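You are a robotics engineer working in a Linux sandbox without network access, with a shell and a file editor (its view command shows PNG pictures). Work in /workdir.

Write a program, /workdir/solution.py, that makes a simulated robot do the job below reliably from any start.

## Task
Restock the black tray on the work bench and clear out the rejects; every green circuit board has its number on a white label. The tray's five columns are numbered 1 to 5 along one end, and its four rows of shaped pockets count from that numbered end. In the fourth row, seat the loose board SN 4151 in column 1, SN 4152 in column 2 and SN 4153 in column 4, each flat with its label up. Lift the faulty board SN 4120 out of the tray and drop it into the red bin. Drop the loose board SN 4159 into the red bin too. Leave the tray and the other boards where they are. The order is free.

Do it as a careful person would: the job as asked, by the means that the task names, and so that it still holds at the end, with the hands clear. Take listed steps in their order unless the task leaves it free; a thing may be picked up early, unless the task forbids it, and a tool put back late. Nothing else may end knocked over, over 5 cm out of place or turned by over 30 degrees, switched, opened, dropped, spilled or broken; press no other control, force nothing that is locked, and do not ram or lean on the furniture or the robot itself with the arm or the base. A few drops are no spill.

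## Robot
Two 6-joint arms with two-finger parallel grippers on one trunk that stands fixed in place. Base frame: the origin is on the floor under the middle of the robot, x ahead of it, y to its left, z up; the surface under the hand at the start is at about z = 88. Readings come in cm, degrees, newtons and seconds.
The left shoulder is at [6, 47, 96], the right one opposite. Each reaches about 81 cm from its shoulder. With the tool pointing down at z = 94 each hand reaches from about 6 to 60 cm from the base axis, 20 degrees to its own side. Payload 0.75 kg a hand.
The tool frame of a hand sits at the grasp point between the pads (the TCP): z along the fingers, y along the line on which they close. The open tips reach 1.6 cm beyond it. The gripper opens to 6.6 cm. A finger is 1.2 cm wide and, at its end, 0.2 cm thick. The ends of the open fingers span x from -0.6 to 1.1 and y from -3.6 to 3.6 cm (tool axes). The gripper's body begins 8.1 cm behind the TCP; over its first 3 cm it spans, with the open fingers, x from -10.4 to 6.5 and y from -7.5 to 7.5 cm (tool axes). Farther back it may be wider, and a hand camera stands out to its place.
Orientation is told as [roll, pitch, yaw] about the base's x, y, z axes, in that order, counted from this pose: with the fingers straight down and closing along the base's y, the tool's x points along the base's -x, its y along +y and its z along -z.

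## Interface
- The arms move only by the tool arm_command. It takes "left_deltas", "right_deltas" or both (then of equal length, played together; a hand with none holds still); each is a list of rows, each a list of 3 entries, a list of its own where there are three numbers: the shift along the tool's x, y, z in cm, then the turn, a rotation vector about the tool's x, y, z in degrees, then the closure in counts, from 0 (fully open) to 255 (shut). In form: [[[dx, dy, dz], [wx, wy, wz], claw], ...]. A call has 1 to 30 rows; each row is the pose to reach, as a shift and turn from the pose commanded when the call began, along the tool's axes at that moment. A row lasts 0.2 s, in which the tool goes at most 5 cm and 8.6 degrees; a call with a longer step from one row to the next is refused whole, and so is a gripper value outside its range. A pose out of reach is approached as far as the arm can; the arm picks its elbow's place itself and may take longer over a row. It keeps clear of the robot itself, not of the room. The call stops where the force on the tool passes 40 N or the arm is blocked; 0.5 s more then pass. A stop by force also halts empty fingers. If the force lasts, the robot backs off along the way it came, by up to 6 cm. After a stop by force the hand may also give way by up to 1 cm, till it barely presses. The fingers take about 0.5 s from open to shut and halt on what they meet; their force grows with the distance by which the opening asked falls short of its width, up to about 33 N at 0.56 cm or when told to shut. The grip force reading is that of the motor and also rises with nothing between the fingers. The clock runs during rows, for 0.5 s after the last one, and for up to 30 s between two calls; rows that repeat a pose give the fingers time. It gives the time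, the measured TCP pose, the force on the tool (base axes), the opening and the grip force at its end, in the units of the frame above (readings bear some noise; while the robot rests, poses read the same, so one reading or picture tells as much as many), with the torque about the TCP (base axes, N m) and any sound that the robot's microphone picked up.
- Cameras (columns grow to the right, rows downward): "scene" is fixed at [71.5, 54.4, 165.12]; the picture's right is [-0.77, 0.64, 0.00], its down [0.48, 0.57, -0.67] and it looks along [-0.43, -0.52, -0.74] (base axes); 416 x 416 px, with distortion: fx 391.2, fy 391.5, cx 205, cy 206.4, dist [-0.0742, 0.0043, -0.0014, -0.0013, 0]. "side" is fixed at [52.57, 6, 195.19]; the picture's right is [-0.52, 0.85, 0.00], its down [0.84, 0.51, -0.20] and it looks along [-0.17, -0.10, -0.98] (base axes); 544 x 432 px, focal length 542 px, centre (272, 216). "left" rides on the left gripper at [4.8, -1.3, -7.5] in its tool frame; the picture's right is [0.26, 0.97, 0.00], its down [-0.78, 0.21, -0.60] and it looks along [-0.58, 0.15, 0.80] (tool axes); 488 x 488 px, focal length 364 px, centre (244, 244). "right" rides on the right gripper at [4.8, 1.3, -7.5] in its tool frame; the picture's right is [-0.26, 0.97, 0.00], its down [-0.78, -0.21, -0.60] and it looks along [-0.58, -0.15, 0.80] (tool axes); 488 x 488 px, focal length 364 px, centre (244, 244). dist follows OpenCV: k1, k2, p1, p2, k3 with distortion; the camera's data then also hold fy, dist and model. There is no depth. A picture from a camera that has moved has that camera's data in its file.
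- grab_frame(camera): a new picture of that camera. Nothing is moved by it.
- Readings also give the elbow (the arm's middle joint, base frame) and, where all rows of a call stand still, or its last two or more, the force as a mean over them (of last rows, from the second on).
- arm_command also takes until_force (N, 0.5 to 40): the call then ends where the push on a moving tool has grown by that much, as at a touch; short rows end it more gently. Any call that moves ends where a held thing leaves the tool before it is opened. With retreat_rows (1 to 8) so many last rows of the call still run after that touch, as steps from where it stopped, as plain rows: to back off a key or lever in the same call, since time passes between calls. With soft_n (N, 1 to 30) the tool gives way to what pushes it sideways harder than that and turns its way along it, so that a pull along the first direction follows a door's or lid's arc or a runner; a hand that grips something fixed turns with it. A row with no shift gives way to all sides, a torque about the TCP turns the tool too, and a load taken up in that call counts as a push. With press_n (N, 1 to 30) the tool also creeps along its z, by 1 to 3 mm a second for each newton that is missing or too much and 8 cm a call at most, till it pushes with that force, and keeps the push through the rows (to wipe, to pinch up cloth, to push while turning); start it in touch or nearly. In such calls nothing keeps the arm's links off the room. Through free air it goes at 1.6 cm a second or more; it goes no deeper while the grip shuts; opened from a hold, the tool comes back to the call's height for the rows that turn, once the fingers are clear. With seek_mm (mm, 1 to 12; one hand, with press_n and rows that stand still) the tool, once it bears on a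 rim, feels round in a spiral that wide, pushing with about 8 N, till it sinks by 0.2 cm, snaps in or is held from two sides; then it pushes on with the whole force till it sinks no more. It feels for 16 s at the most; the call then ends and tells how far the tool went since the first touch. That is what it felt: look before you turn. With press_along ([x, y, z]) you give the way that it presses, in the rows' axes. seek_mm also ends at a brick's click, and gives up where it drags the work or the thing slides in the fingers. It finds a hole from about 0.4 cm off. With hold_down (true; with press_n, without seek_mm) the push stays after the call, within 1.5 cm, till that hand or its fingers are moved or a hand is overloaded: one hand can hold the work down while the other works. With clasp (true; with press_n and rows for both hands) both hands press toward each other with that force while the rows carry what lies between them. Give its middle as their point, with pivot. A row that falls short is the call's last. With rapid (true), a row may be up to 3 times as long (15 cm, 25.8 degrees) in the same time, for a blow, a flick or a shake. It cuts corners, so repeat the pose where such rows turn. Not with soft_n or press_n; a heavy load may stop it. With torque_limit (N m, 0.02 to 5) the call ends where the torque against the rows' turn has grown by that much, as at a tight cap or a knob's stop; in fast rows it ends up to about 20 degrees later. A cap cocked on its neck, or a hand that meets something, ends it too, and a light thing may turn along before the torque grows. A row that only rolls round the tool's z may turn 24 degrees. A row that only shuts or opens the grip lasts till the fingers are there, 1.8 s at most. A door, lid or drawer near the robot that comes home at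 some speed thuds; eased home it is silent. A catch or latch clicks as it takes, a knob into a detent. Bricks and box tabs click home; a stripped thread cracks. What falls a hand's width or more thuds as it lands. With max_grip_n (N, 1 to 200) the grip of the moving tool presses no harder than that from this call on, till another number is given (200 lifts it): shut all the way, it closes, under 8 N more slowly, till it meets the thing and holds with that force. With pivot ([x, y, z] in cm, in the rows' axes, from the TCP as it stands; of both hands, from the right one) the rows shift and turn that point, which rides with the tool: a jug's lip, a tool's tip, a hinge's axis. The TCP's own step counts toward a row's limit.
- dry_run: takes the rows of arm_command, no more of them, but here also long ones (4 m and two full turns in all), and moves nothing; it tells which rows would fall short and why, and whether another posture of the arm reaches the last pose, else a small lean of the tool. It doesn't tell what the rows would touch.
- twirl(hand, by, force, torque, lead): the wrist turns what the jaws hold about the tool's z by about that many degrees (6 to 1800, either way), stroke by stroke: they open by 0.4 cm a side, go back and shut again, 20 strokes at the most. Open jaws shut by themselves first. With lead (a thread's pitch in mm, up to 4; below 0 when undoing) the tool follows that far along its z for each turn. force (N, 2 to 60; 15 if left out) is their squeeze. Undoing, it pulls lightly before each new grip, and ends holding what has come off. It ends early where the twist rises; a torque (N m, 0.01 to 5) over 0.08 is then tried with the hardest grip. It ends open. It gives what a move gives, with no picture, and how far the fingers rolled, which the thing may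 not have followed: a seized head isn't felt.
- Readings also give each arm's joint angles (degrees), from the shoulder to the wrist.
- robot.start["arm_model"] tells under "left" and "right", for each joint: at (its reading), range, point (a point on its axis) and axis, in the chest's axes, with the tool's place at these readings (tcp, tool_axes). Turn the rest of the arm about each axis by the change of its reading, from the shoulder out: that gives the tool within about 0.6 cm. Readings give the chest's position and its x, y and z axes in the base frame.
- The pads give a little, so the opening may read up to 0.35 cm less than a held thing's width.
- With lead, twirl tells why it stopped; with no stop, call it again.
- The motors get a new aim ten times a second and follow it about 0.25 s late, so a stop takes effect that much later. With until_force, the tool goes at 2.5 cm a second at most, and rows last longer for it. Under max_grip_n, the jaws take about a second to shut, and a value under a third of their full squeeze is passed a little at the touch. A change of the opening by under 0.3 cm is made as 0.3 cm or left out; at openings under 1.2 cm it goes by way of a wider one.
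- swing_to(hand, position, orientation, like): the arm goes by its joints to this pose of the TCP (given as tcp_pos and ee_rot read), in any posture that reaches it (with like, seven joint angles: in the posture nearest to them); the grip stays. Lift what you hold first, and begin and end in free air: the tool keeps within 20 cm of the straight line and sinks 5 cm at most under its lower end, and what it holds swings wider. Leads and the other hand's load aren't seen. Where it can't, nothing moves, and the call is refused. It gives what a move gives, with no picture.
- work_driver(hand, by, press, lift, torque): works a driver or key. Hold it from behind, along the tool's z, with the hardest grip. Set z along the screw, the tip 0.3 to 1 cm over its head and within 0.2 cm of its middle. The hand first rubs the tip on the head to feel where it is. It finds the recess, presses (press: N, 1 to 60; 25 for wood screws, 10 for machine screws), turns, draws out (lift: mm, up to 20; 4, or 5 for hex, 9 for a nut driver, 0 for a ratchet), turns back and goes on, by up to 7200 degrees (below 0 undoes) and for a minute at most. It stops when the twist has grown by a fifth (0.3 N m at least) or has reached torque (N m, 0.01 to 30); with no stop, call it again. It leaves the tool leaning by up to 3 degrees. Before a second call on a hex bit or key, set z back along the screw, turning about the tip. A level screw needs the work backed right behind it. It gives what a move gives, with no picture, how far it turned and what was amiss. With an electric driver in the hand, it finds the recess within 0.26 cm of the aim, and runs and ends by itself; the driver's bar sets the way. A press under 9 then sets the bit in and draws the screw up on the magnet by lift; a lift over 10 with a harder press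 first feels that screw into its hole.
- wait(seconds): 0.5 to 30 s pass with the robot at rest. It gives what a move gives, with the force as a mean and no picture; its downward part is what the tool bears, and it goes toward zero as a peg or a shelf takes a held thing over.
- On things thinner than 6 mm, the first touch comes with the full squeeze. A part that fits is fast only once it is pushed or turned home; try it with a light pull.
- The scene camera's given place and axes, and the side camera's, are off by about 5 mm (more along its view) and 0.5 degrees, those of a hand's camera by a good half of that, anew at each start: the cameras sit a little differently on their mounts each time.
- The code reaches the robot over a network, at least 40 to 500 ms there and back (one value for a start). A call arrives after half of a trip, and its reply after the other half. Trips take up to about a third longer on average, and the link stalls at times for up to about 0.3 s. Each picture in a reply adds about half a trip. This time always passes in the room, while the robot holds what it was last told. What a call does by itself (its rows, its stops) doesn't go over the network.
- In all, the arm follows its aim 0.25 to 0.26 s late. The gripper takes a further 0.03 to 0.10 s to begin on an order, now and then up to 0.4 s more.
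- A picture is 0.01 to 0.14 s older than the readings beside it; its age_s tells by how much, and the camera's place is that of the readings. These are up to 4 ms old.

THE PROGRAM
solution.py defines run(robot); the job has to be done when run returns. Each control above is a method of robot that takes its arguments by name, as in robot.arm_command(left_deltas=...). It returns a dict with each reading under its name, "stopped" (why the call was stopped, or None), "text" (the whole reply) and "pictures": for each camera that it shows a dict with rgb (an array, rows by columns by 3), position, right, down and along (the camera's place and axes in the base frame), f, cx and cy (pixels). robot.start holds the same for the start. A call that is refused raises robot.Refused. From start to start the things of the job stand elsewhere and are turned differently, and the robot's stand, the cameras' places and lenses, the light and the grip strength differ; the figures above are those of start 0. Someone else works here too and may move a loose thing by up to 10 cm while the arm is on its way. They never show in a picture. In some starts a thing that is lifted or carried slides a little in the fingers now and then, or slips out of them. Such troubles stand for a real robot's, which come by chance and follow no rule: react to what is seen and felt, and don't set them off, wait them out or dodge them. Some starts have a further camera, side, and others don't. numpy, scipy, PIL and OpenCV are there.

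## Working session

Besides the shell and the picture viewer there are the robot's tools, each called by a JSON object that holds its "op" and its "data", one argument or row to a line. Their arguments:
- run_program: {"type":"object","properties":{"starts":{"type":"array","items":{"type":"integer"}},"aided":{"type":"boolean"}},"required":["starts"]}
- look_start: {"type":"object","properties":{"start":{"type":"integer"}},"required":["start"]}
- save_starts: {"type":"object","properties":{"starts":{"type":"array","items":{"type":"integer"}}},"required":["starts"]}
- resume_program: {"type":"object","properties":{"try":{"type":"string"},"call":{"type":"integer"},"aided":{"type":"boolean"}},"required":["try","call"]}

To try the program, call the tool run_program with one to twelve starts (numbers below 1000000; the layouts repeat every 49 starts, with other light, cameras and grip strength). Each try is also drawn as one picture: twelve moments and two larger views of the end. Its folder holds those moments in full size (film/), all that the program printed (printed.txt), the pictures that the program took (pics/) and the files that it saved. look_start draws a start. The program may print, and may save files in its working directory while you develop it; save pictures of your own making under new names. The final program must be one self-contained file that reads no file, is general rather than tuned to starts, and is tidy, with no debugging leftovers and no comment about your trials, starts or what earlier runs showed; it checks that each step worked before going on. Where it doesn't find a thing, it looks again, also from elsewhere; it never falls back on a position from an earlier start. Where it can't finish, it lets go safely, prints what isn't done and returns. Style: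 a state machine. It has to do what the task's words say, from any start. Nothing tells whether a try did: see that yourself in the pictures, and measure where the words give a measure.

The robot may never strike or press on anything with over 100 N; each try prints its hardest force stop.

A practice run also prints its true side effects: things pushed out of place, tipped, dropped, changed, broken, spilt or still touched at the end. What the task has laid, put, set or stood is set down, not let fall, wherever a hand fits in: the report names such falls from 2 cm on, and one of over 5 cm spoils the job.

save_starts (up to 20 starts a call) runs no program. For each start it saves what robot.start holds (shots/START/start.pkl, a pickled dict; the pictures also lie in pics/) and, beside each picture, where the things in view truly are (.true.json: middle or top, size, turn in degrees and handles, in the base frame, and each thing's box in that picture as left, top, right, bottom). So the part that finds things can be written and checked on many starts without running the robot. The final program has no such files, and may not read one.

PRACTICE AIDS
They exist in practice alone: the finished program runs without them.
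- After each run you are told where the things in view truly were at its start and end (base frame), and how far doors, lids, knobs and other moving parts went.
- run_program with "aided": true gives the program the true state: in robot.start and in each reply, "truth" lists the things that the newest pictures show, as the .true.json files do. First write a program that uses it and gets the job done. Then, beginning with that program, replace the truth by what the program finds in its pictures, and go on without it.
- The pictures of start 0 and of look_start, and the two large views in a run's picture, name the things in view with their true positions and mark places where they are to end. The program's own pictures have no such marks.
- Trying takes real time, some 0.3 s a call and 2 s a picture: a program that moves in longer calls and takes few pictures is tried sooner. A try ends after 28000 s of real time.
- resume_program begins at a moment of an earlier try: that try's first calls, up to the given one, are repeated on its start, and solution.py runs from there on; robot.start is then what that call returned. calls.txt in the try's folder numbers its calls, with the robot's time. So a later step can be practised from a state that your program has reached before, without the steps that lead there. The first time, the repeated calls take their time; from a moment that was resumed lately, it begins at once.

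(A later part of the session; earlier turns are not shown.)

```bash
cd /workdir && cat src/40_tray.py src/45_bin.py src/50_arm.py
```

```text
# ---------------------------------------------------------------- the tray
# Tray frame: origin in the middle of the insert's top, x toward the numbered end, y toward column 5.

POCKETS = [(row, column) for row in range(1, 5) for column in range(1, 6)]
INSERT_HEIGHT = 4.35
SEAT_DEPTH = 1.09
TRAY_OUTER, TRAY_INNER, TRAY_RIM = (29.0, 21.0), (27.3, 19.3), 3.2
POCKET_OUTLINE = [[(-4.9, -2.6), (-4.9, -2.0)], [(-4.95, -1.87), (-5.25, -1.77), (-5.5, -1.4), (-5.55, -1.0), (-5.5, -0.6),
                  (-5.25, -0.23), (-4.95, -0.13)], [(-4.9, 0.0), (-4.9, 0.7)], [(-4.35, 1.24), (-1.8, 1.24)],
                  [(-1.68, 1.35), (-1.68, 2.6)], [(-1.1, 3.15), (4.35, 3.15)], [(4.9, 2.6), (4.9, -2.6)],
                  [(4.35, -3.15), (-4.35, -3.15)]]


def pocket_middle(row, column):
    return np.transpose([16.2 - 11.2 * (row - 1), 7.35 * (column - 3), 0 * row])


def seat(row, column):
    """Pose of a seated board in the tray's frame."""
    return pose(None, pocket_middle(row, column) - (0, 0, SEAT_DEPTH))


def insert_distance(points):
    """The least distance of points (tray frame) from the insert with its pockets; height counts fourfold."""
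    row = np.clip(np.round(1 + (16.2 - points[:, 0]) / 11.2), 1, 4)
    column = np.clip(np.round(3 + points[:, 1] / 7.35), 1, 5)
    x, y = (points - pocket_middle(row, column))[:, :2].T
    beside = [-box_distance(np.c_[x, y], -4.9, 4.9, -3.15, 1.24), -box_distance(np.c_[x, y], -1.68, 4.9, -3.15, 3.15),
              beyond(*(np.abs(points[:, :2]) - TRAY_OUTER).T)]
    return beyond(np.max(beside, axis=0), 4 * points[:, 2]).min()


def pocket_edges(cells):
    """Points and tangents on the rims of these pockets."""
    points, tangents = [], []
    for line in POCKET_OUTLINE:
        line = np.c_[line, np.zeros(len(line))]
        for a, b in zip(line, line[1:]):
            n = max(1, round(np.linalg.norm(b - a) / 0.35))
            points += [a + (k + 0.5) / n * (b - a) for k in range(n)]
            tangents += [(a - b) / np.linalg.norm(b - a)] * n
    return np.vstack([points + pocket_middle(*cell) for cell in cells]), np.vstack([tangents] * len(cells))


def spread(point, shift, angle):
    """Covariance of a pose that is uncertain by `shift` cm and `angle` degrees about this point of its frame."""
    lever = np.eye(6)
    lever[:3, 3:] = np.cross(np.eye(3), point)
    return lever @ np.diag([shift ** 2] * 3 + [math.radians(angle) ** 2] * 3) @ lever.T


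def fit_pockets(view, T, cells, reaches, covariance):
    """Fits pocket rims, starting from the tray's pose T (camera frame) with this covariance.

    Gives the pose, for each pocket the number of points looked for and found, and the new covariance."""
    points, tangents = pocket_edges(cells)

    def shown(T):
        P = apply(T, points)
        at = view.pixels(P)
        ok = (P[:, 2] > 3) & view.inside(at, 6) & (np.linalg.norm(P, axis=1) < min(60, 2.6 * inv(T)[2, 3]))
        ok[ok] = view.clear[at[ok, 1].astype(int), at[ok, 0].astype(int)] > 0
        return ok
    image = view.features[..., 0] - 12 * np.maximum(view.features[..., 1] - 0.02, 0)
    prior = np.linalg.inv(covariance)
    T, looked, found, information = fit_edges(view, image, T, points, tangents, reaches, (T, prior), shown)
    return T, *(a.reshape(len(cells), -1).sum(axis=1) for a in (looked, found)), np.linalg.inv(prior + information / 4)


def find_tray(view, sightings, expected=None):
    """The tray's pose (camera frame), from a board in one of its pockets and the extent of the pockets' lattice.

    A roughly expected pose helps where the picture shows too little of the lattice's ends."""
    cells = [(row, column) for row in range(-3, 6) for column in range(-4, 7)]
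    for sighting in sorted(sightings, key=lambda s: s.pose[2, 3] / s.share):
        T = sighting.pose @ inv(seat(1, 1))
        for span, reaches in ((0, (5, 3)), (1, (7, 4)), (2, (7, 4)), (5, (5, 3))):
            near = [cell for cell in cells if max(abs(cell[0] - 1), abs(cell[1] - 1)) <= span]
            T, looked, found, _ = fit_pockets(view, T, near, reaches, spread(pocket_middle(1, 1), 0.5, 1))
            if found[near.index((1, 1))] < max(20, 0.5 * looked[near.index((1, 1))]):
                break
        else:
            support = dict(zip(cells, found - 0.35 * looked))
            scores = {p: sum(support[r - p[0] + 1, c - p[1] + 1] for r, c in POCKETS) for p in POCKETS}
            for pocket in POCKETS if expected is not None else ():
                scores[pocket] += 40 * (gap(expected @ seat(*pocket), sighting.pose)[0] < 3.5)
            second, best = sorted(POCKETS, key=scores.get)[-2:]
            if scores[best] > 100 and scores[best] - scores[second] > 25:
                return T @ seat(1, 1) @ inv(seat(*best))
    return None
# ---------------------------------------------------------------- the bin
# Bin frame: origin in the middle of its foot, x along its long side.

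BIN_OUTER, BIN_INNER, BIN_HEIGHT = (8.0, 5.75), (7.4, 5.15), 6.0
BIN_BOX = box_corners(-BIN_OUTER[0], BIN_OUTER[0], -BIN_OUTER[1], BIN_OUTER[1], 0, BIN_HEIGHT)
BIN_STEPS = np.vstack([np.zeros(3), np.diag([1, 1, 8]), -np.diag([1, 1, 8])])      # in x, y and yaw


def red_on_level(view, grid, z):
    """What a picture shows of a level plane, apart from what boards hide, and which of that is red."""
    r, g, b = cv2.split(blur(view.rgb, 1))
    red = r - np.maximum(g, b) > 0.2 * (r + 30)
    boards = cv2.dilate(cv2.morphologyEx(view.green, cv2.MORPH_CLOSE, np.ones((25, 25), np.uint8)), np.ones((7, 7), np.uint8))
    T = inv(view.camera) @ flat(0, 0, z, 0)
    ahead = T[2, 0] * grid.x + T[2, 1] * grid.y + T[2, 3] > 3
    return [view.rectify(view.clear * mask, T, grid, cv2.INTER_NEAREST) * ahead for mask in (red | (boards == 0), red)]


def red_patch(views, z):
    """The middle of the largest red patch in these pictures, if it is large enough to be part of the bin."""
    x, y = views[-1].camera[:2, 3]
    grid = Grid(x - 45, x + 45, y - 45, y + 45, 2)
    red = np.max([red_on_level(view, grid, z)[1] for view in views], axis=0)
    _, labels = cv2.connectedComponents(cv2.dilate(red, np.ones((7, 7), np.uint8)))
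    patch = (labels == np.bincount(labels[red > 0], minlength=1).argmax()) & (red > 0)
    return (grid.x[patch].mean(), grid.y[patch].mean()) if patch.sum() > 30 * grid.per_cm ** 2 else None


class BinEvidence:
    """What some pictures show of red things round a place, in the plane of the bin's rim."""

    def __init__(self, views, bench, middle):
        self.bench = bench
        self.grid = Grid(middle[0] - 17, middle[0] + 17, middle[1] - 17, middle[1] + 17, 4)
        self.layers = [(view.camera[:3, 3], *red_on_level(view, self.grid, bench + BIN_HEIGHT)) for view in views]
        self.red_area = sum(red.sum() for _, _, red in self.layers) / self.grid.per_cm ** 2

    def mismatch(self, place):
        """The area that is red outside the outline of a bin at this x, y and yaw, or not red just inside it."""
        P = apply(flat(place[0], place[1], self.bench, place[2]), BIN_BOX)
        count = 0
        for eye, seen, red in self.layers:
            outline = np.zeros_like(red)
            fill_hull(outline, self.grid.pixels(eye + (P - eye) * (eye[2] - P[:, 2].max()) / (eye[2] - P[:, 2:])), 1)
            border = outline - cv2.erode(outline, np.ones((13, 13), np.uint8))
            count += cv2.countNonZero(red & (1 - outline) | border & (seen - red))
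        return count / self.grid.per_cm ** 2

    def climb(self, place):
        for size in (1, 0.5, 0.25, 0.12):
            for _ in range(10):
                step = min(size * BIN_STEPS, key=lambda step: self.mismatch(place + step))
                place = place + step
                if not step.any():
                    break
        return place


def find_bin(views, bench):
    """The pose (base frame) of the red bin and whether the pictures leave no doubt about it; None without a bin."""
    middle = red_patch(views, bench + BIN_HEIGHT)
    if middle is None:
        return None
    evidence = BinEvidence(views, bench, middle)
    places = [evidence.climb(np.array([*middle, yaw])) for yaw in range(0, 180, 30)]
    best = min(places, key=evidence.mismatch)
    rivals = [best + step for step in BIN_STEPS[1:]]
    rivals += [p for p in places if level_distance(p, best) > 1.2 or abs(wrap(2 * (p[2] - best[2]))) > 20]
    least = evidence.mismatch(best)
    return flat(best[0], best[1], bench, best[2]), least < 0.12 * evidence.red_area and min(map(evidence.mismatch, rivals)) > least + 4


def bin_is_at(view, T):
    """Whether a picture shows the bin at this pose (base frame)."""
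    evidence = BinEvidence([view], T[2, 3], T[:2, 3])
    return evidence.red_area > 8 and evidence.mismatch((*T[:2, 3], yaw_of(T))) < 4 + 0.15 * evidence.red_area
# ---------------------------------------------------------------- an arm

JOINTS = [0, 1, 3, 4, 5, 6]
SLACK = np.array([0.2, 0.9, 0.3, 0.2, 0.2, 0.2])           # how far friction makes a joint trail its command
JITTER = np.array([0.12, 0.25, 0.2, 0.15, 0.15, 0.15])     # how unevenly it follows a small step
ERROR_WEIGHTS = np.array([1, 1, 0.7, 2.5, 2.5, 4.5])       # per cm of shift and per radian of turn
REACH, FULL_REACH = 58.0, 58.9                             # from the shoulder to the wrist: as planned, and at most
CRUISE = BENCH + 9.5                                       # nothing that travels is lower than this
ROW_SHIFT, ROW_TURN = 2.2, 5.0


class Arm:
    """Moves one arm. Joint angles are as read; poses are true ones, with the joints' offsets allowed for."""

    def __init__(self, robot, name):
        self.robot, self.name, self.side = robot, name, 1 if name == 'left' else -1
        start, model = robot.start, robot.start['arm_model'][name]
        chest = pose(rotation_of(start['chest axes']), start['chest position'])
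        axes = np.array(model['axis'])[JOINTS] @ chest[:3, :3].T
        self.axes = axes / np.linalg.norm(axes, axis=1, keepdims=True)
        self.points = apply(chest, np.array(model['point'])[JOINTS])
        self.zero = np.array(model['at'])[JOINTS]
        self.zero_pose = chest @ pose(rotation_of(model['tool_axes']), model['tcp'])
        self.limits = np.array(model['range'])[JOINTS] + (4, -4)
        self.shoulder = self.points[1]
        self.offsets, self.slack = np.zeros(6), np.zeros(6)
        self.strain = np.zeros(6)       # how much more than by their slack the joints have stayed behind
        self.mount = MOUNTS[name]
        self.claw = round(255 * (1 - min(start[name + '_opening'] / FULL_OPENING, 1)))
        self.load = None        # pose of the held board in the tool frame
        self.cruise = CRUISE
        self.read(start)
        self.free_opening = self.opening

    def read(self, reply):
        """Takes in a reply; the finely read TCP makes up for the rounding of the joint angles."""
        joints = np.array(reply[self.name + '_joint angles'])[JOINTS]
        T, J = self.chain(joints)
        self.joints = joints + J[:3].T @ np.linalg.solve(J[:3] @ J[:3].T + 0.02 * np.eye(3),
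                                                         reply[self.name + '_tcp_pos'] - T[:3, 3])
        self.opening = reply[self.name + '_opening']

    # -- kinematics

    def chain(self, angles):
        """The tool's pose, and its shift and turn (radians) for a degree of each joint."""
        T, axes, points = np.eye(4), np.zeros((6, 3)), np.zeros((6, 3))
        for k, (axis, point) in enumerate(zip(self.axes, self.points)):
            axes[k], points[k] = T[:3, :3] @ axis, apply(T, point)
            R = turn(axis * (angles[k] - self.zero[k]))
            T = T @ pose(R, point - R @ point)
        T = T @ self.zero_pose
        return T, np.radians(np.c_[np.cross(axes, T[:3, 3] - points), axes].T)

    def tool_at(self, joints):
        return self.chain(joints + self.offsets)[0]

    @property
    def tool(self):
        return self.tool_at(self.joints)

    @property
    def touching(self):
        """Whether something pushes the empty fingers sideways."""
        return self.load is None and abs(self.opening - self.free_opening) > 0.07

    def solve(self, goal, joints=None):
        """Joint angles for a pose, nearest to the given ones if any; None where the joints can't get there."""
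        fresh = joints is None
        if fresh:
            now, wanted = (apply(T, WRIST) - self.shoulder for T in (self.zero_pose, goal))
            swing = wrap(math.degrees(math.atan2(wanted[1], wanted[0]) - math.atan2(now[1], now[0])))
            joints = np.array([self.zero[0] + swing * self.axes[0, 2], 15, 70, 0, 95, 0])
            T, J = self.chain(joints)
            joints[5] = yaw_of(inv(T) @ goal) * np.sign(J[3:, 5] @ T[:3, 2])
        for _ in range(30):
            T, J = self.chain(joints + self.offsets)
            error = np.r_[goal[:3, 3] - T[:3, 3], np.radians(turn_vector(goal[:3, :3] @ T[:3, :3].T))]
            step = np.linalg.lstsq(J, error, rcond=1e-6)[0]
            joints = joints + step / max(1, np.abs(step).max() / 15)
            if np.abs(step).max() < 0.02:
                joints = wrap(joints) if fresh else joints
                margin = 0 if fresh else 3.5
                return joints if np.all((joints > self.limits[:, 0] - margin) & (joints < self.limits[:, 1] + margin)) else None
        return None

    def solve_about(self, goal):
        """Like solve, but with a small turn about the fingers or less lean where a joint is at its end."""
        axis = np.cross(goal[:3, 2], (0, 0, -1))
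        lean = axis * math.degrees(math.asin(np.linalg.norm(axis))) / (np.linalg.norm(axis) + 1e-9)
        for share, yaw in itertools.product((0, 0.3, 0.6, 1), (0, 5, -5, 10, -10)):
            joints = self.solve(self.aloft(pose(turn(share * lean) @ goal[:3, :3], goal[:3, 3]) @ flat(0, 0, 0, yaw)))
            if joints is not None:
                return joints
        return None

    def stretch(self, T):
        return np.linalg.norm(apply(T, WRIST) - self.shoulder)

    def within_reach(self, T, reach=REACH):
        """The pose, leant about the TCP as far as needed to bring the wrist within reach."""
        for _ in range(25):
            excess = self.stretch(T) - reach
            if excess < 0.01:
                break
            axis = np.cross(T[:3, 2], apply(T, WRIST) - self.shoulder)
            T = pose(turn(axis / np.linalg.norm(axis) * min(2.8 * excess, 5)) @ T[:3, :3], T[:3, 3])
        return T

    def aloft(self, T):
        """The pose, raised until the hand and its load are above everything on the bench."""
        points = hand_points(self.opening)
        if self.load is not None:
            points = np.vstack([points, apply(self.load, BOARD_BOX)])
        for _ in range(3):
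            T = self.within_reach(T)
            T = raised(T, max(0, self.cruise - apply(T, points)[:, 2].min()))
        return self.within_reach(T)

    # -- motion

    def command(self, rows):
        try:
            reply = self.robot.arm_command(**{self.name + '_deltas': rows})
        except self.robot.Refused as refusal:
            raise Setback(f'the {self.name} arm refused a move: {refusal}')
        self.read(reply)
        if reply['stopped']:
            self.slack = np.zeros(6)
            raise Setback(f'the {self.name} arm was stopped: {reply["stopped"]}')
        if self.load is not None and self.opening < EMPTY:
            raise Setback('the board has slipped out of the fingers')

    def play(self, path):
        """One call through these joint angles, each joint commanded ahead by its slack."""
        origin = inv(self.chain(self.joints + self.slack)[0])
        poses, slack = [np.eye(4)], self.slack
        for before, joints in zip([self.joints, *path], path):
            slack = np.clip(slack + 15 * (joints - before), -SLACK, SLACK)
            last, T = poses[-1], origin @ self.chain(joints + slack)[0]
            count = math.ceil(max(np.divide(gap(last, T), (4.5, 8))) + 1e-9)
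            poses += [between(last, T, (k + 1) / count) for k in range(count)]
        self.command([[T[:3, 3].tolist(), turn_vector(T).tolist(), self.claw] for T in poses[1:] + poses[-1:] * 2])
        behind = path[-1] + slack - self.joints
        self.slack = np.clip(behind, -SLACK, SLACK)
        self.strain = self.strain + behind - self.slack
        if gap(self.tool, self.tool_at(path[-1]))[0] > 2.5:
            raise Setback(f'the {self.name} arm fell short')

    def follow(self, path, pace=1.0):
        """Goes through these joint angles, easing in and out."""
        if any(joints is None for joints in path):
            raise Setback(f'the way is out of the {self.name} arm\'s reach')
        path = np.array([self.joints, *path])
        poses = [self.tool_at(joints) for joints in path]
        lengths = np.cumsum([0] + [max(np.divide(gap(A, B), (ROW_SHIFT, ROW_TURN))) / pace + 1e-6
                                   for A, B in zip(poses, poses[1:])])
        if lengths[-1] < 0.1:
            return
        parts = math.ceil(lengths[-1] / 15)
        for part in range(parts):
            u = np.linspace(0, 1, math.ceil(1.5 * lengths[-1] / parts) + 2)[1:]
            at = (part + u * u * (3 - 2 * u)) * lengths[-1] / parts
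            self.play(np.array([np.interp(at, lengths, column) for column in path.T]).T)

    def move(self, goal, pace=1.0):
        """Goes straight to a pose."""
        start, path = self.tool, [self.joints]
        count = math.ceil(max(np.divide(gap(start, goal), (1.5, 4))) + 1e-9)
        for k in range(count):
            if path[-1] is not None:
                path.append(self.solve(self.within_reach(between(start, goal, (k + 1) / count), FULL_REACH), path[-1]))
        self.follow(path[1:], pace)

    def rise(self):
        self.move(self.aloft(self.tool), 0.6)

    def travel(self, goal):
        """Goes straight up, across above everything on the bench, and to the pose above `goal`."""
        last = self.solve_about(goal)
        if last is None:
            raise Setback(f'the place is out of the {self.name} arm\'s reach')
        self.rise()
        start, end, path = self.tool[:3, 3], self.tool_at(last)[:3, 3], []
        for share in np.linspace(0, 1, 21)[1:]:
            joints = self.joints + share * (last - self.joints)
            path.append(self.solve(self.aloft(pose(self.tool_at(joints)[:3, :3], start + share * (end - start))), joints))
        self.follow(path)

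    def miss(self, goal, focus):
        """The weighted error from the goal at the point `focus` of the tool, and how each joint changes it."""
        T, J = self.chain(self.joints + self.offsets)
        J[:3] += np.cross(J[3:].T, T[:3, :3] @ focus).T
        error = np.r_[apply(goal, focus) - apply(T, focus), np.radians(turn_vector(goal[:3, :3] @ T[:3, :3].T))]
        return error * ERROR_WEIGHTS, J * ERROR_WEIGHTS[:, None]

    def nudge(self, goal, focus):
        """One small step toward the goal, with only those joints whose move gains more than its jitter costs."""
        error, J = self.miss(goal, focus)
        best, least = None, error @ error
        for chosen in map(np.array, itertools.product((False, True), repeat=6)):
            if chosen.any():
                step = np.zeros(6)
                step[chosen] = np.linalg.lstsq(J[:, chosen], error, rcond=None)[0]
                noise = chosen * (JITTER + 0.15 * np.abs(np.sign(step) * SLACK - self.slack))
                cost = np.sum((error - J @ step) ** 2) + np.sum((J * noise) ** 2)
                if cost < least and np.abs(step).max() < 6:
                    best, least = step, cost
        if best is not None:
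            rows = math.ceil(np.linalg.norm(error) / 0.25)
            self.play([self.joints + best * (k + 1) / rows for k in range(rows)])
        return best is not None

    def settle(self, goal, focus, tolerance):
        """Goes straight to a pose nearby and corrects what friction leaves."""
        goal, self.strain = self.within_reach(goal, FULL_REACH), np.zeros(6)
        if np.linalg.norm(self.miss(goal, focus)[0]) > 1.3 or gap(self.tool, goal)[1] > 2.5:
            self.move(goal, 0.5)
        for _ in range(6):
            if np.linalg.norm(self.miss(goal, focus)[0]) < tolerance or self.touching or not self.nudge(goal, focus):
                break
            if gap(self.tool, self.tool_at(self.joints + self.strain))[0] > 1.2:
                raise Setback(f'something is in the {self.name} hand\'s way')

    def set_opening(self, width):
        claw = round(255 * (1 - width / FULL_OPENING))
        if claw != self.claw:
            self.claw = claw
            self.command([[[0, 0, 0], [0, 0, 0], claw]] * 4)
        self.free_opening = self.opening
```

```bash
cd /workdir && cat src/60_scene.py src/65_grip.py
```

```text
# ---------------------------------------------------------------- what is known about the bench

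class Fix(namedtuple('Fix', 'arm joints seen covariance', defaults=[None])):
    """A pose as a hand's camera saw it. In the base frame it follows the arm's latest calibration."""

    @property
    def camera(self):
        return self.arm.tool_at(self.joints) @ self.arm.mount

    @property
    def pose(self):
        return self.camera @ self.seen


class Board:
    def __init__(self):
        self.fix, self.evidence = None, np.zeros((4, 10))
        self.visits, self.missing = 0, False

    @property
    def pose(self):
        return self.fix.pose

    @property
    def place(self):
        return self.pose[:3, 3]

    @property
    def number(self):
        return number_from(self.evidence)

    def note(self, arm, view, T):
        self.fix, self.missing = Fix(arm, arm.joints, T), False
        self.evidence += read_label(view, T)


class Scene:
    """Takes the pictures and keeps track of the tray, the bin and the boards."""

    def __init__(self, robot, arms):
        self.robot, self.arms, self.finder = robot, arms, BoardFinder()
        self.bench, self.boards = BENCH, []
        self.bin, self.bin_sure = None, False
        self.tray_fix = None
        self.tray_seen = False                              # in the latest picture
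        self.tray_fixes = []                                # what the calibration rests on
        self.open_views = {arm: [] for arm in arms}         # kept until the camera's place on the hand is known

    @property
    def tray(self):
        return self.tray_fix.pose

    def look(self, arm):
        """A new picture of this hand's camera. It updates the held board and the tray."""
        view = View(self.robot.grab_frame(camera=arm.name)['pictures'][arm.name])
        if arm in self.open_views and arm.opening > FULL_OPENING - 0.08:
            self.open_views[arm] = self.open_views[arm][-9:] + [view]
            mount = fit_mount(self.open_views[arm], arm.mount)
            if mount is not None:
                arm.mount = mount
                del self.open_views[arm]
                self.calibrate()
        view.camera = arm.tool @ arm.mount
        hide_fingers(view, arm.mount, arm.opening)
        if arm.load is not None:
            self.follow_load(arm, view)
        self.tray_seen = self.tray_fix is not None and self.follow_tray(arm, view)
        return view

    def follow_load(self, arm, view):
        """Measures the held board, also where it has swung in the fingers, and marks what it hides."""
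        sighting = self.finder.refine(view, inv(arm.mount) @ arm.load)
        for swing in (0, 20, -20, 40, -40):
            if sighting is None or sighting.match < (0.8 if swing == 0 else 0):
                R = turn((0, swing, 0))
                sighting = self.finder.measure(view, inv(arm.mount) @ pose(R, TIP - R @ TIP) @ arm.load) or sighting
        if sighting is None or box_distance(apply(inv(arm.mount @ sighting.pose), TIP), *CONNECTOR) > 0.6:
            raise Setback('the board is not in the fingers as it should be')
        arm.load = arm.mount @ sighting.pose
        outline = np.vstack([np.c_[BOARD_OUTLINE, np.full(6, z)] for z in (0, -BOARD_THICKNESS)])
        hidden = np.zeros_like(view.clear)
        for points in [outline[[0, 1, 4, 5, 6, 7, 10, 11]], outline[[1, 2, 3, 4, 7, 8, 9, 10]]] + [box_corners(*part) for part in TALL_PARTS]:
            fill_hull(hidden, view.pixels(apply(sighting.pose, points)), 1)
        view.clear[cv2.dilate(hidden, np.ones((9, 9), np.uint8)) > 0] = 0

    def follow_tray(self, arm, view):
        """Refines the tray's pose from the pocket rims in view; tells whether that worked."""
        T = inv(view.camera) @ self.tray
        eye = inv(T)[:3, 3]
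        shift, angle = gap(self.tray_fix.camera, view.camera) if self.tray_fix.arm is arm else (100, 100)
        doubt = min(0.01 + 0.008 * shift + 0.003 * angle, 0.6)
        covariance = self.tray_fix.covariance + spread(eye * (1, 1, 0), doubt, 1.5 * doubt)
        for reaches, extra in (((4, 3), 0), ((9, 5, 3), 0.2), ((18, 10, 5, 3), 0.6)):
            if extra or doubt < 0.06:
                fitted, looked, found, posterior = fit_pockets(view, T, POCKETS, reaches, covariance + spread(eye * (1, 1, 0), extra, extra))
                if looked.sum() < 12:
                    break
                if found.sum() > max(0.65 * looked.sum(), 10 + 100 * extra):
                    self.tray_fix = Fix(arm, arm.joints, fitted, posterior)
                    return True
        return False

    def search(self, view):
        return self.finder.search(view, self.bench + np.array([BOARD_THICKNESS, INSERT_HEIGHT - 0.5, INSERT_HEIGHT + TRAY_RIM]))

    def search_tray(self, arm, view, sightings):
        """Finds the tray afresh."""
        T = find_tray(view, sightings, self.tray_fix and inv(view.camera) @ self.tray)
        if T is not None:
            self.tray_fix = Fix(arm, arm.joints, T, spread(inv(T)[:3, 3] * (1, 1, 0), 0.3, 0.5))
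            self.tray_seen = self.follow_tray(arm, view)

    def spot_bin(self, views):
        """Updates the bin; tells whether these pictures show it beyond doubt."""
        self.bin, self.bin_sure = find_bin(views, self.bench) or (self.bin, False)
        return self.bin_sure

    def scan(self, arm, view):
        """Takes in all that a picture shows."""
        sightings = self.search(view)
        if not self.tray_seen:
            self.search_tray(arm, view, sightings)
        if not self.bin_sure:
            self.spot_bin([view])
        for sighting in sightings:
            if np.linalg.norm(sighting.pose[:3, 3]) < 48:
                T = view.camera @ sighting.pose
                board = next((b for b in self.boards if np.all(np.less(gap(b.pose, T), (3, 25)))), None)
                if board is None:
                    board = Board()
                    self.boards.append(board)
                board.note(arm, view, sighting.pose)

    def watch(self, arm, view, board):
        """Measures a board where it is expected; tells whether it is there."""
        expected = inv(view.camera) @ board.pose
        sightings = [self.finder.refine(view, expected)]
        if sightings[0] is None or sightings[0].match < 0.8:
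            sightings.append(self.finder.measure(view, expected))
        best = max(filter(None, sightings), key=lambda s: s.match, default=None)
        if best is None or best.match < 0.65 or gap(best.pose, expected)[0] > 3:
            return False
        board.note(arm, view, best.pose)
        return True

    def calibrate(self):
        """Finds the joints' offsets that make all sightings of the tray agree on one pose, on a level bench."""
        def residuals(x):
            self.arms[0].offsets, self.arms[1].offsets, self.bench = x[:6], x[6:12], BENCH + x[12]
            tray = anchor @ twist(x[13:])
            errors = [x[:12] / 2.5, [x[12] / 0.4, (tray[2, 3] - self.bench - INSERT_HEIGHT) / 0.15], tray[2, :2] / 0.006]
            for fix in self.tray_fixes:
                T, point = fix.pose, inv(fix.seen)[:3, 3] * (1, 1, 0)
                errors += [(apply(T, point) - apply(tray, point)) / 0.15, turn_vector(inv(tray) @ T) / 0.25]
            return np.concatenate(errors)
        if self.tray_fixes:
            anchor = self.tray_fixes[-1].pose
            start = np.r_[self.arms[0].offsets, self.arms[1].offsets, self.bench - BENCH, np.zeros(6)]
            return residuals(least_squares(residuals, start, loss='soft_l1', f_scale=2, x_scale='jac', max_nfev=20, ftol=1e-4).x)

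    # -- where things are

    def pocket_of(self, board):
        """The pocket in which this board seems to lie, or None."""
        return next((p for p in POCKETS if np.all(np.less(gap(self.tray @ seat(*p), board.pose), (1.5, 15)))), None)

    def seated(self, board, pocket):
        """Whether the board lies flat on the supports of this pocket."""
        corners = apply(inv(self.tray @ seat(*pocket)) @ board.pose, BOARD_CORNERS)
        return np.abs(corners[:, :2] - BOARD_OUTLINE).max() < 0.8 and np.abs(corners[:, 2]).max() < 0.45

    def in_bin(self, board):
        if self.bin is None:
            return False
        return np.all(np.abs(apply(inv(self.bin), board.place)) < (*BIN_INNER, BIN_HEIGHT - 0.5))

    def wall_room(self, points):
        """The least distance of these points from the walls of the tray and of the bin."""
        room = wall_distance(apply(inv(self.tray), points), TRAY_OUTER, TRAY_INNER, TRAY_RIM)
        if self.bin is None:
            return room
        return min(room, wall_distance(apply(inv(self.bin), points), BIN_OUTER, BIN_INNER, BIN_HEIGHT))
# ---------------------------------------------------------------- grips

Way = namedtuple('Way', 'yaw width cost')       # the tool's yaw in the board's frame, and the width between the fingers
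Grip = namedtuple('Grip', 'cost arm way tool opening')

GRIP_POINT = np.array([-3.415, -0.92, 0.45])    # where the fingertips go, in the board's frame
WAYS = [Way(-90, 1.71, 0), Way(90, 1.71, 7), Way(0, 3.57, 9), Way(180, 3.57, 10)]
RELEASE_GAP = 0.22
# A grip's shape: lean, tip, the two fingers' gaps and their rise. What is best, how much a change counts, and the limits.
SHAPE, SHAPE_SCALE = np.array([0, 0, 0.6, 0.6, 0]), np.array([18, 7, 0.25, 0.25, 0.1])
SHAPE_LIMITS = [(-42, 35), (-15, 15), (0.15, 0.7), (0.15, 0.7), (-0.1, 0.35)]
# Room from the walls and from the insert, the height of the gripper's body, and reach to spare.
ROOM_WANTED, ROOM_NEEDED = np.array([1.0, 0.0, 8.0, 0.3]), np.array([-0.2, -0.2, 4.8, -0.6])
ROOM_SCALE = np.array([0.25, 0.06, 1.5, 0.25])


def grip_pose(way, shape, skew=0):
    """The tool's pose in the frame of a board that it takes by the connector, and the opening for that.

    The fingers lean along their faces and stay so in the grip; the skew and half the tip vanish as they close."""
    lean, tip, *gaps, rise = shape
    R = downward(lean, 0) @ turn((tip, 0, 0)) @ turn((0, 0, skew))
    across = box_corners(-0.7, 0.7, -way.width / 2, way.width / 2, 0, 0.75) @ R[:, 1]
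    low, high = across.min() - gaps[0], across.max() + gaps[1]
    return flat(*GRIP_POINT + (0, 0, rise), way.yaw) @ pose(R, R @ ((0, (low + high) / 2, 0) - TIP)), high - low


def backed(T, distance):
    """A board's pose, shifted along its normal."""
    return T @ flat(0, 0, distance, 0)


def room(scene, arm, tool, opening):
    points = apply(tool, hand_points(opening))
    return np.array([scene.wall_room(points), insert_distance(apply(inv(scene.tray), points)),
                     points[:len(BODY), 2].min() - scene.bench, REACH - arm.stretch(raised(tool, 2.5))])


def shape_grip(scene, arm, way, board, target):
    """The best grip of this way on a board at this pose that also suits its pose at the target (if any); or None."""
    def poses(shape, skew=0):
        tool, opening = grip_pose(way, shape, skew)
        needed = [(board @ tool, opening)]
        if tilt_of(board) > 8:
            needed.append((backed(board, 2.8) @ tool, opening))
        if target is not None:
            held = grip_pose(way, (shape[0], 0.45 * shape[1], 0, 0, shape[4]))[0]
            needed.append((raised(target, 1.2) @ held, way.width + 2 * RELEASE_GAP))
        return needed

    def cost(shape):
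        tool, opening = grip_pose(way, shape)
        tips = apply(tool, [finger_points(opening, side, FINGER_CORNERS[:4]) for side in (-1, 1)])[..., 2]
        lacking = [np.maximum(ROOM_WANTED - room(scene, arm, *needed), 0) / ROOM_SCALE for needed in poses(shape)]
        faults = np.r_[(shape - SHAPE) / SHAPE_SCALE, np.maximum(0.21 - shape[2:4], 0) / 0.03, max(0.15 - tips.min(), 0) / 0.05,
                       max(tips.mean(axis=1).max() - 0.75, 0) / 0.05, np.concatenate(lacking)]
        return way.cost + faults @ faults
    shape = SHAPE
    for size in (1, -0.5):
        simplex = shape - size * np.vstack([np.zeros(5), np.diag(SHAPE_SCALE * (1, -1, 1, 1, -1))])
        shape = minimize(cost, shape, method='Nelder-Mead', bounds=SHAPE_LIMITS,
                         options={'initial_simplex': simplex, 'xatol': 0.5, 'fatol': 0.03, 'maxfev': 200}).x
    for skew in (0, 6, -6, 12, -12):        # helps where the last joint is at its end
        if all(np.all(room(scene, arm, T, width) > ROOM_NEEDED) and arm.solve(T) is not None for T, width in poses(shape, skew)):
            return Grip(cost(shape) + (skew / 7) ** 2, arm, way, *grip_pose(way, shape, skew))
    return None


def plan_grip(scene, arms, board, target, failures=()):
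    """The best grip of any of these arms, or None. Ways that have failed count as worse."""
    best = None
    for way, arm in itertools.product(WAYS, arms):
        penalty = sum(12 * (failed.width == way.width) + 6 * (failed == way) for failed in failures)
        near = all(arm.stretch(T @ grip_pose(way, SHAPE)[0]) < REACH + 14 for T in (board, target) if T is not None)
        if near and (best is None or way.cost + penalty < best.cost):
            grip = shape_grip(scene, arm, way, board, target)
            if grip and (best is None or grip.cost + penalty < best.cost):
                best = grip._replace(cost=grip.cost + penalty)
    return best


def place_in_bin(scene, arm, load):
    """The tool's pose that holds a board low in the middle of the bin, or None."""
    points = np.vstack([BOARD_BOX, apply(inv(load), hand_points(4)[len(BODY):])])
    points = points[points[:, 2] < 3.5]
    middle = (points.min(axis=0) + points.max(axis=0)) / 2
    options = []
    for yaw in (0, 180, 12, -12, 168, 192):
        tool = arm.within_reach(scene.bin @ flat(0, 0, 2.7, yaw) @ flat(-middle[0], -middle[1], 0, 0) @ inv(load))
        tool = raised(tool, max(scene.bench + 2.3 - apply(tool @ load, BOARD_BOX)[:, 2].min(), 0))
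        joints = arm.solve(tool)
        if joints is not None and tilt_of(tool @ load) < 35:
            options.append((abs(joints[5] - arm.joints[5]) + 8 * tilt_of(tool @ load) + 200 * bool(yaw % 180), tool))
    return min(options, key=lambda option: option[0])[1] if options else None
```

```bash
cd /workdir && sed -n 1,270p src/70_job.py
```

```text
# ---------------------------------------------------------------- views

# Rays of a hand's camera that pass the fingers, and that also pass a held board.
ABOVE_FINGERS, BESIDE_LOAD = (0, -0.38, 1), (-0.3, -0.45, 1)
# Poses that show the fingers against the bench: x, y on the arm's own side, pitch, and yaw toward that side.
BACKDROPS = [(32, 42, 0, 0), (30, 44, 20, 35), (25, 48, 20, 0), (34, 36, 20, -35), (36, 52, 10, 60), (24, 36, 10, -20)]
# Views of the tray that calibrate an arm: x and height in the tray's frame, pitch and yaw.
TRAY_VIEWS = [(-18, 14, 28, 0), (-18, 12, 15, -45), (-19, 10, 0, -90), (-14, 16, 22, -80), (-22, 20, 12, 15),
              (-20, 16, 20, -25), (-16, 13, 10, -65), (-22, 12, 10, 0)]
# Places from which the bench is searched, in the tray's frame, on each arm's side.
LOOKOUTS = [(-16, 30), (-16, 43), (-4, 34), (-28, 34), (-20, 9), (-4, 9), (-4, 50), (-28, 52), (-36, 10)]
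# Views round the place where a board was last: shift in x and y, and yaw.
TRAIL = [(0, 0, -90), (0, 0, 0), (0, 0, 70), (0, 9, -90), (0, -9, -90), (9, 0, 0), (-9, 0, 0)]


def viewpoint(arm, point, z, yaw, ray):
    """A pose of the tool whose camera, at the height z, has the point on this ray; or as near to that as can be."""
    for pitch in (20, 10, 0):
        R = downward(pitch, yaw)
        for _ in range(4):
            sight = R @ arm.mount[:3, :3] @ ray
            position = point + sight * (z - point[2]) / min(sight[2], -0.5) - R @ arm.mount[:3, 3]
            out = (position - arm.shoulder) * (1, 1, 0)
            position += out * (np.clip(np.linalg.norm(out), 22, 62) / np.linalg.norm(out) - 1)
            T = arm.aloft(pose(R, position))
            R = T[:3, :3]
        if arm.solve(T) is not None:
            break
    return T


# ---------------------------------------------------------------- the job

MAX_TRIES, MAX_VISITS, MAX_MISHAPS, MAX_SETBACKS = 10, 3, 3, 30
NEARBY = 14.0


class Order:
    def __init__(self, number, from_tray, destination):
        self.number, self.from_tray, self.destination = number, from_tray, destination
        self.done = self.reviewed = False
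        self.board = self.home = self.lost_at = None
        self.tries, self.failures = 0, []

    def __str__(self):
        if self.destination == BIN:
            return f'SN {self.number} into the bin'
        return f'SN {self.number} into row {self.destination[0]}, column {self.destination[1]}'


class Job:
    """The state machine: each state is a method that returns the next one."""

    def __init__(self, robot):
        self.arms = [Arm(robot, 'left'), Arm(robot, 'right')]
        self.scene = Scene(robot, self.arms)
        self.orders = [Order(*order) for order in ORDERS]
        self.arm = self.order = self.board = self.grip = None
        self.preview = None                     # the tray as it was seen from above the pocket
        self.lookouts = []                      # views still to be taken of the whole bench,
        self.trail, self.trail_at = [], None    # and round the place where a board was lost
        self.setbacks, self.mishaps, self.calibrated = 0, 0, False

    def run(self):
        state = self.make_room
        while state:
            try:
                state = state()
            except Setback as setback:
                print(f'Setback in {state.__name__}: {setback}')
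                self.setbacks += 1
                state = self.recover if self.setbacks < MAX_SETBACKS + 5 else None
        undone = [str(order) for order in self.orders if not order.done]
        print('Not done: ' + '; '.join(undone) if undone else 'The job is done.')

    # -- helpers

    def park(self, arm):
        arm.travel(pose(downward(0, 0), (32, arm.side * 42, BENCH + 23)))

    def use(self, arm):
        """Makes this arm the working one; the other gets out of its way. Both keep above all known boards."""
        tops = [apply(board.pose, BOARD_BOX)[:, 2].max() for board in self.scene.boards if not board.missing]
        for each in self.arms:
            each.cruise = max([CRUISE - 2] + tops) + 2
        if self.arm not in (None, arm):
            self.park(self.arm)
        self.arm = arm
        return arm

    def nearest_arm(self, point):
        return min(self.arms, key=lambda arm: np.linalg.norm(arm.shoulder - point))

    def look_from(self, arm, T):
        self.use(arm).travel(T)
        return self.scene.look(arm)

    def look_at(self, arm, point, z, yaw):
        """A picture of this point from the height z, with the fingers out of the way if they are empty."""
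        self.use(arm).rise()
        if arm.load is None:
            arm.set_opening(FULL_OPENING)
        return self.look_from(arm, viewpoint(arm, point, z, yaw, ABOVE_FINGERS if arm.load is None else BESIDE_LOAD))

    def survey(self, point, yaw, height=33):
        """Looks down at this point from high up, with the nearer arm, and takes in all that is there."""
        arm = self.nearest_arm(point)
        self.scene.scan(arm, self.look_at(arm, point, self.scene.bench + height, yaw))

    def measure_bin(self, arm, yaw=0):
        """Looks at the bin from more and more sides until its pose is certain."""
        scene, views = self.scene, []
        for offset, height in ((0, 32), (-90, 32), (70, 32), (-45, 37)):
            views.append(self.look_at(arm, scene.bin[:3, 3] + (0, 0, BIN_HEIGHT), scene.bench + height, yaw + offset))
            if scene.spot_bin(views):
                return True
        return False

    def start_trail(self, point):
        self.trail_at = np.array([point[0], point[1], self.scene.bench + 3])
        self.trail = list(TRAIL)

    def lose(self, point):
        """The board has left the fingers above this point; what lay round there has to be seen anew."""
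        scene, self.arm.load = self.scene, None
        scene.boards = [board for board in scene.boards if level_distance(board.place, point) > NEARBY]
        self.order.lost_at = point
        self.start_trail(point)

    def open_orders(self):
        return [order for order in self.orders if not order.done and order.tries < MAX_TRIES]

    def seat_of(self, order):
        return None if order.destination == BIN else self.scene.tray @ seat(*order.destination)

    # -- states: getting ready

    def make_room(self):
        for arm in self.arms:
            arm.set_opening(FULL_OPENING)
            self.park(arm)
        return self.check_cameras

    def check_cameras(self):
        """Finds each camera's place on its hand."""
        for arm in self.arms:
            for x, y, pitch, yaw in BACKDROPS:
                if arm in self.scene.open_views:
                    arm.travel(pose(downward(pitch, arm.side * yaw), (x, arm.side * y, BENCH + 23)))
                    self.scene.look(arm)
        return self.locate_tray

    def locate_tray(self):
        for x, y, yaw in itertools.product((32, 42), (10, -10, 25, -25), (0, -40)):
            arm = self.arms[y < 0]
            view = self.look_from(arm, pose(downward(10, yaw), (x, y, BENCH + 27)))
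            self.scene.search_tray(arm, view, self.scene.search(view))
            if self.scene.tray_seen:
                return self.calibrate
        print('The tray was not found.')
        return self.finish

    def calibrate(self):
        """Shows the tray to each arm in several postures, then looks over both sides of the bench."""
        scene = self.scene
        for arm in sorted(self.arms, key=lambda arm: arm is not self.arm):
            for x, height, pitch, yaw in TRAY_VIEWS:
                T = pose(downward(pitch, yaw), apply(scene.tray, (x, 3 + 9 * arm.side, height)))
                if sum(fix.arm is arm for fix in scene.tray_fixes) < 5 and arm.solve_about(T) is not None:
                    view = self.look_from(arm, T)
                    if not scene.tray_seen:
                        scene.search_tray(arm, view, scene.search(view))
                    if scene.tray_seen:
                        scene.tray_fixes.append(scene.tray_fix)
                        scene.calibrate()
            if sum(fix.arm is arm for fix in scene.tray_fixes) < 3 and self.setbacks < 3:
                raise Setback(f'the {arm.name} camera saw too little of the tray')
        self.calibrated = True
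        self.lookouts = [(apply(scene.tray, (x, side * y, 0)), yaw)
                         for yaw in (0, -50) for x, y in LOOKOUTS for side in (1, -1)]
        side = self.arm.side
        for y in (33 * side, -33 * side, -11 * side):
            self.survey(apply(scene.tray, (-14, y, 0)), 0)
        return self.choose

    # -- states: finding the next board

    def urgency(self, board, orders):
        """How soon this board deserves a close look (least first); None if it doesn't."""
        scene, place = self.scene, board.place
        if board.visits >= MAX_VISITS or board.number not in [None] + [order.number for order in orders]:
            return None
        pocket = scene.pocket_of(board)
        if self.trail:
            away = level_distance(place, self.trail_at)
            return away if away < NEARBY and not (board.missing or board.visits or pocket and self.trail == TRAIL[1:]) else None
        if board.number is None and not any(o.lost_at is not None and level_distance(o.lost_at, place) < NEARBY for o in orders):
            if scene.in_bin(board) or pocket and not any(order.from_tray or pocket == order.destination for order in orders):
                return None
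        arm = self.nearest_arm(place)
        return 100 * (pocket is not None) + 60 * (arm is not self.arm) + 150 * board.missing + level_distance(place, arm.shoulder)

    def choose(self):
        scene, orders = self.scene, self.open_orders()
        if not orders:
            return self.review
        if not scene.bin_sure and self.lookouts and not self.trail:
            return self.search
        ranked = [(urgency, board) for board in scene.boards if (urgency := self.urgency(board, orders)) is not None]
        if ranked and self.trail != TRAIL:
            self.board = min(ranked, key=lambda entry: entry[0])[1]
            return self.inspect
        return self.seek if self.trail else self.search if self.lookouts else self.review

    def seek(self):
        """Looks round the place where a board was lost."""
        x, y, yaw = self.trail.pop(0)
        self.survey(self.trail_at + (x, y, 0), yaw, 28)
        return self.choose

    def search(self):
        """Looks over another part of the bench, or again at a bin that was seen only in part."""
        scene = self.scene
        if scene.bin is not None and not scene.bin_sure:
            if self.measure_bin(self.nearest_arm(scene.bin[:3, 3])):
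                return self.choose
            scene.bin = None
        self.survey(*self.lookouts.pop(0))
        return self.choose

    def inspect(self):
        """Reads the board's label from above."""
        scene, board = self.scene, self.board
        arm = self.use(self.nearest_arm(board.place))
        yaw = yaw_of(board.pose) - 90 + (0, 30, -30)[board.visits]
        board.visits += 1
        view = self.look_at(arm, board.place, arm.cruise + 10.3, yaw)
        if not scene.watch(arm, view, board):
            board.missing = True
            scene.scan(arm, view)
            if board.missing and board.visits == 1 and not self.trail:
                self.start_trail(board.place)
            return self.choose
        return self.peer if board.number is None else self.assign

    def peer(self):
        """Reads a label from close by, with the fingers nearly shut and beside it."""
        scene, arm, board = self.scene, self.arm, self.board
        for yaw in sorted(range(-180, 180, 30), key=abs):
            R = downward(0, yaw_of(board.pose) + 180 + yaw)
            T = arm.within_reach(pose(R, apply(board.pose, LABEL) + (0, 0, 3.5) - R @ (TIP + (2.8, 0, 0))))
            if tilt_of(board.pose) < 25 and np.all(room(scene, arm, T, 1.5)[:3] > (1.5, 1.5, 8)) and arm.solve(T) is not None:
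                arm.set_opening(1.5)
                if scene.watch(arm, self.look_from(arm, T), board):
                    arm.move(T, 0.6)
                    scene.watch(arm, scene.look(arm), board)
                    arm.rise()
                break
        return self.assign

    def assign(self):
        """Takes up the order that this board belongs to, if there is one."""
        scene, board = self.scene, self.board
        order = next((order for order in self.open_orders() if order.number == board.number), None)
        if order is None:
            return self.choose
        self.order, self.trail, board.visits = order, [], 0
        order.board, order.from_tray, order.lost_at = board, False, None
        scene.boards = [other for other in scene.boards if other.number != order.number] + [board]
        order.done = scene.in_bin(board) if order.destination == BIN else scene.seated(board, order.destination)
```

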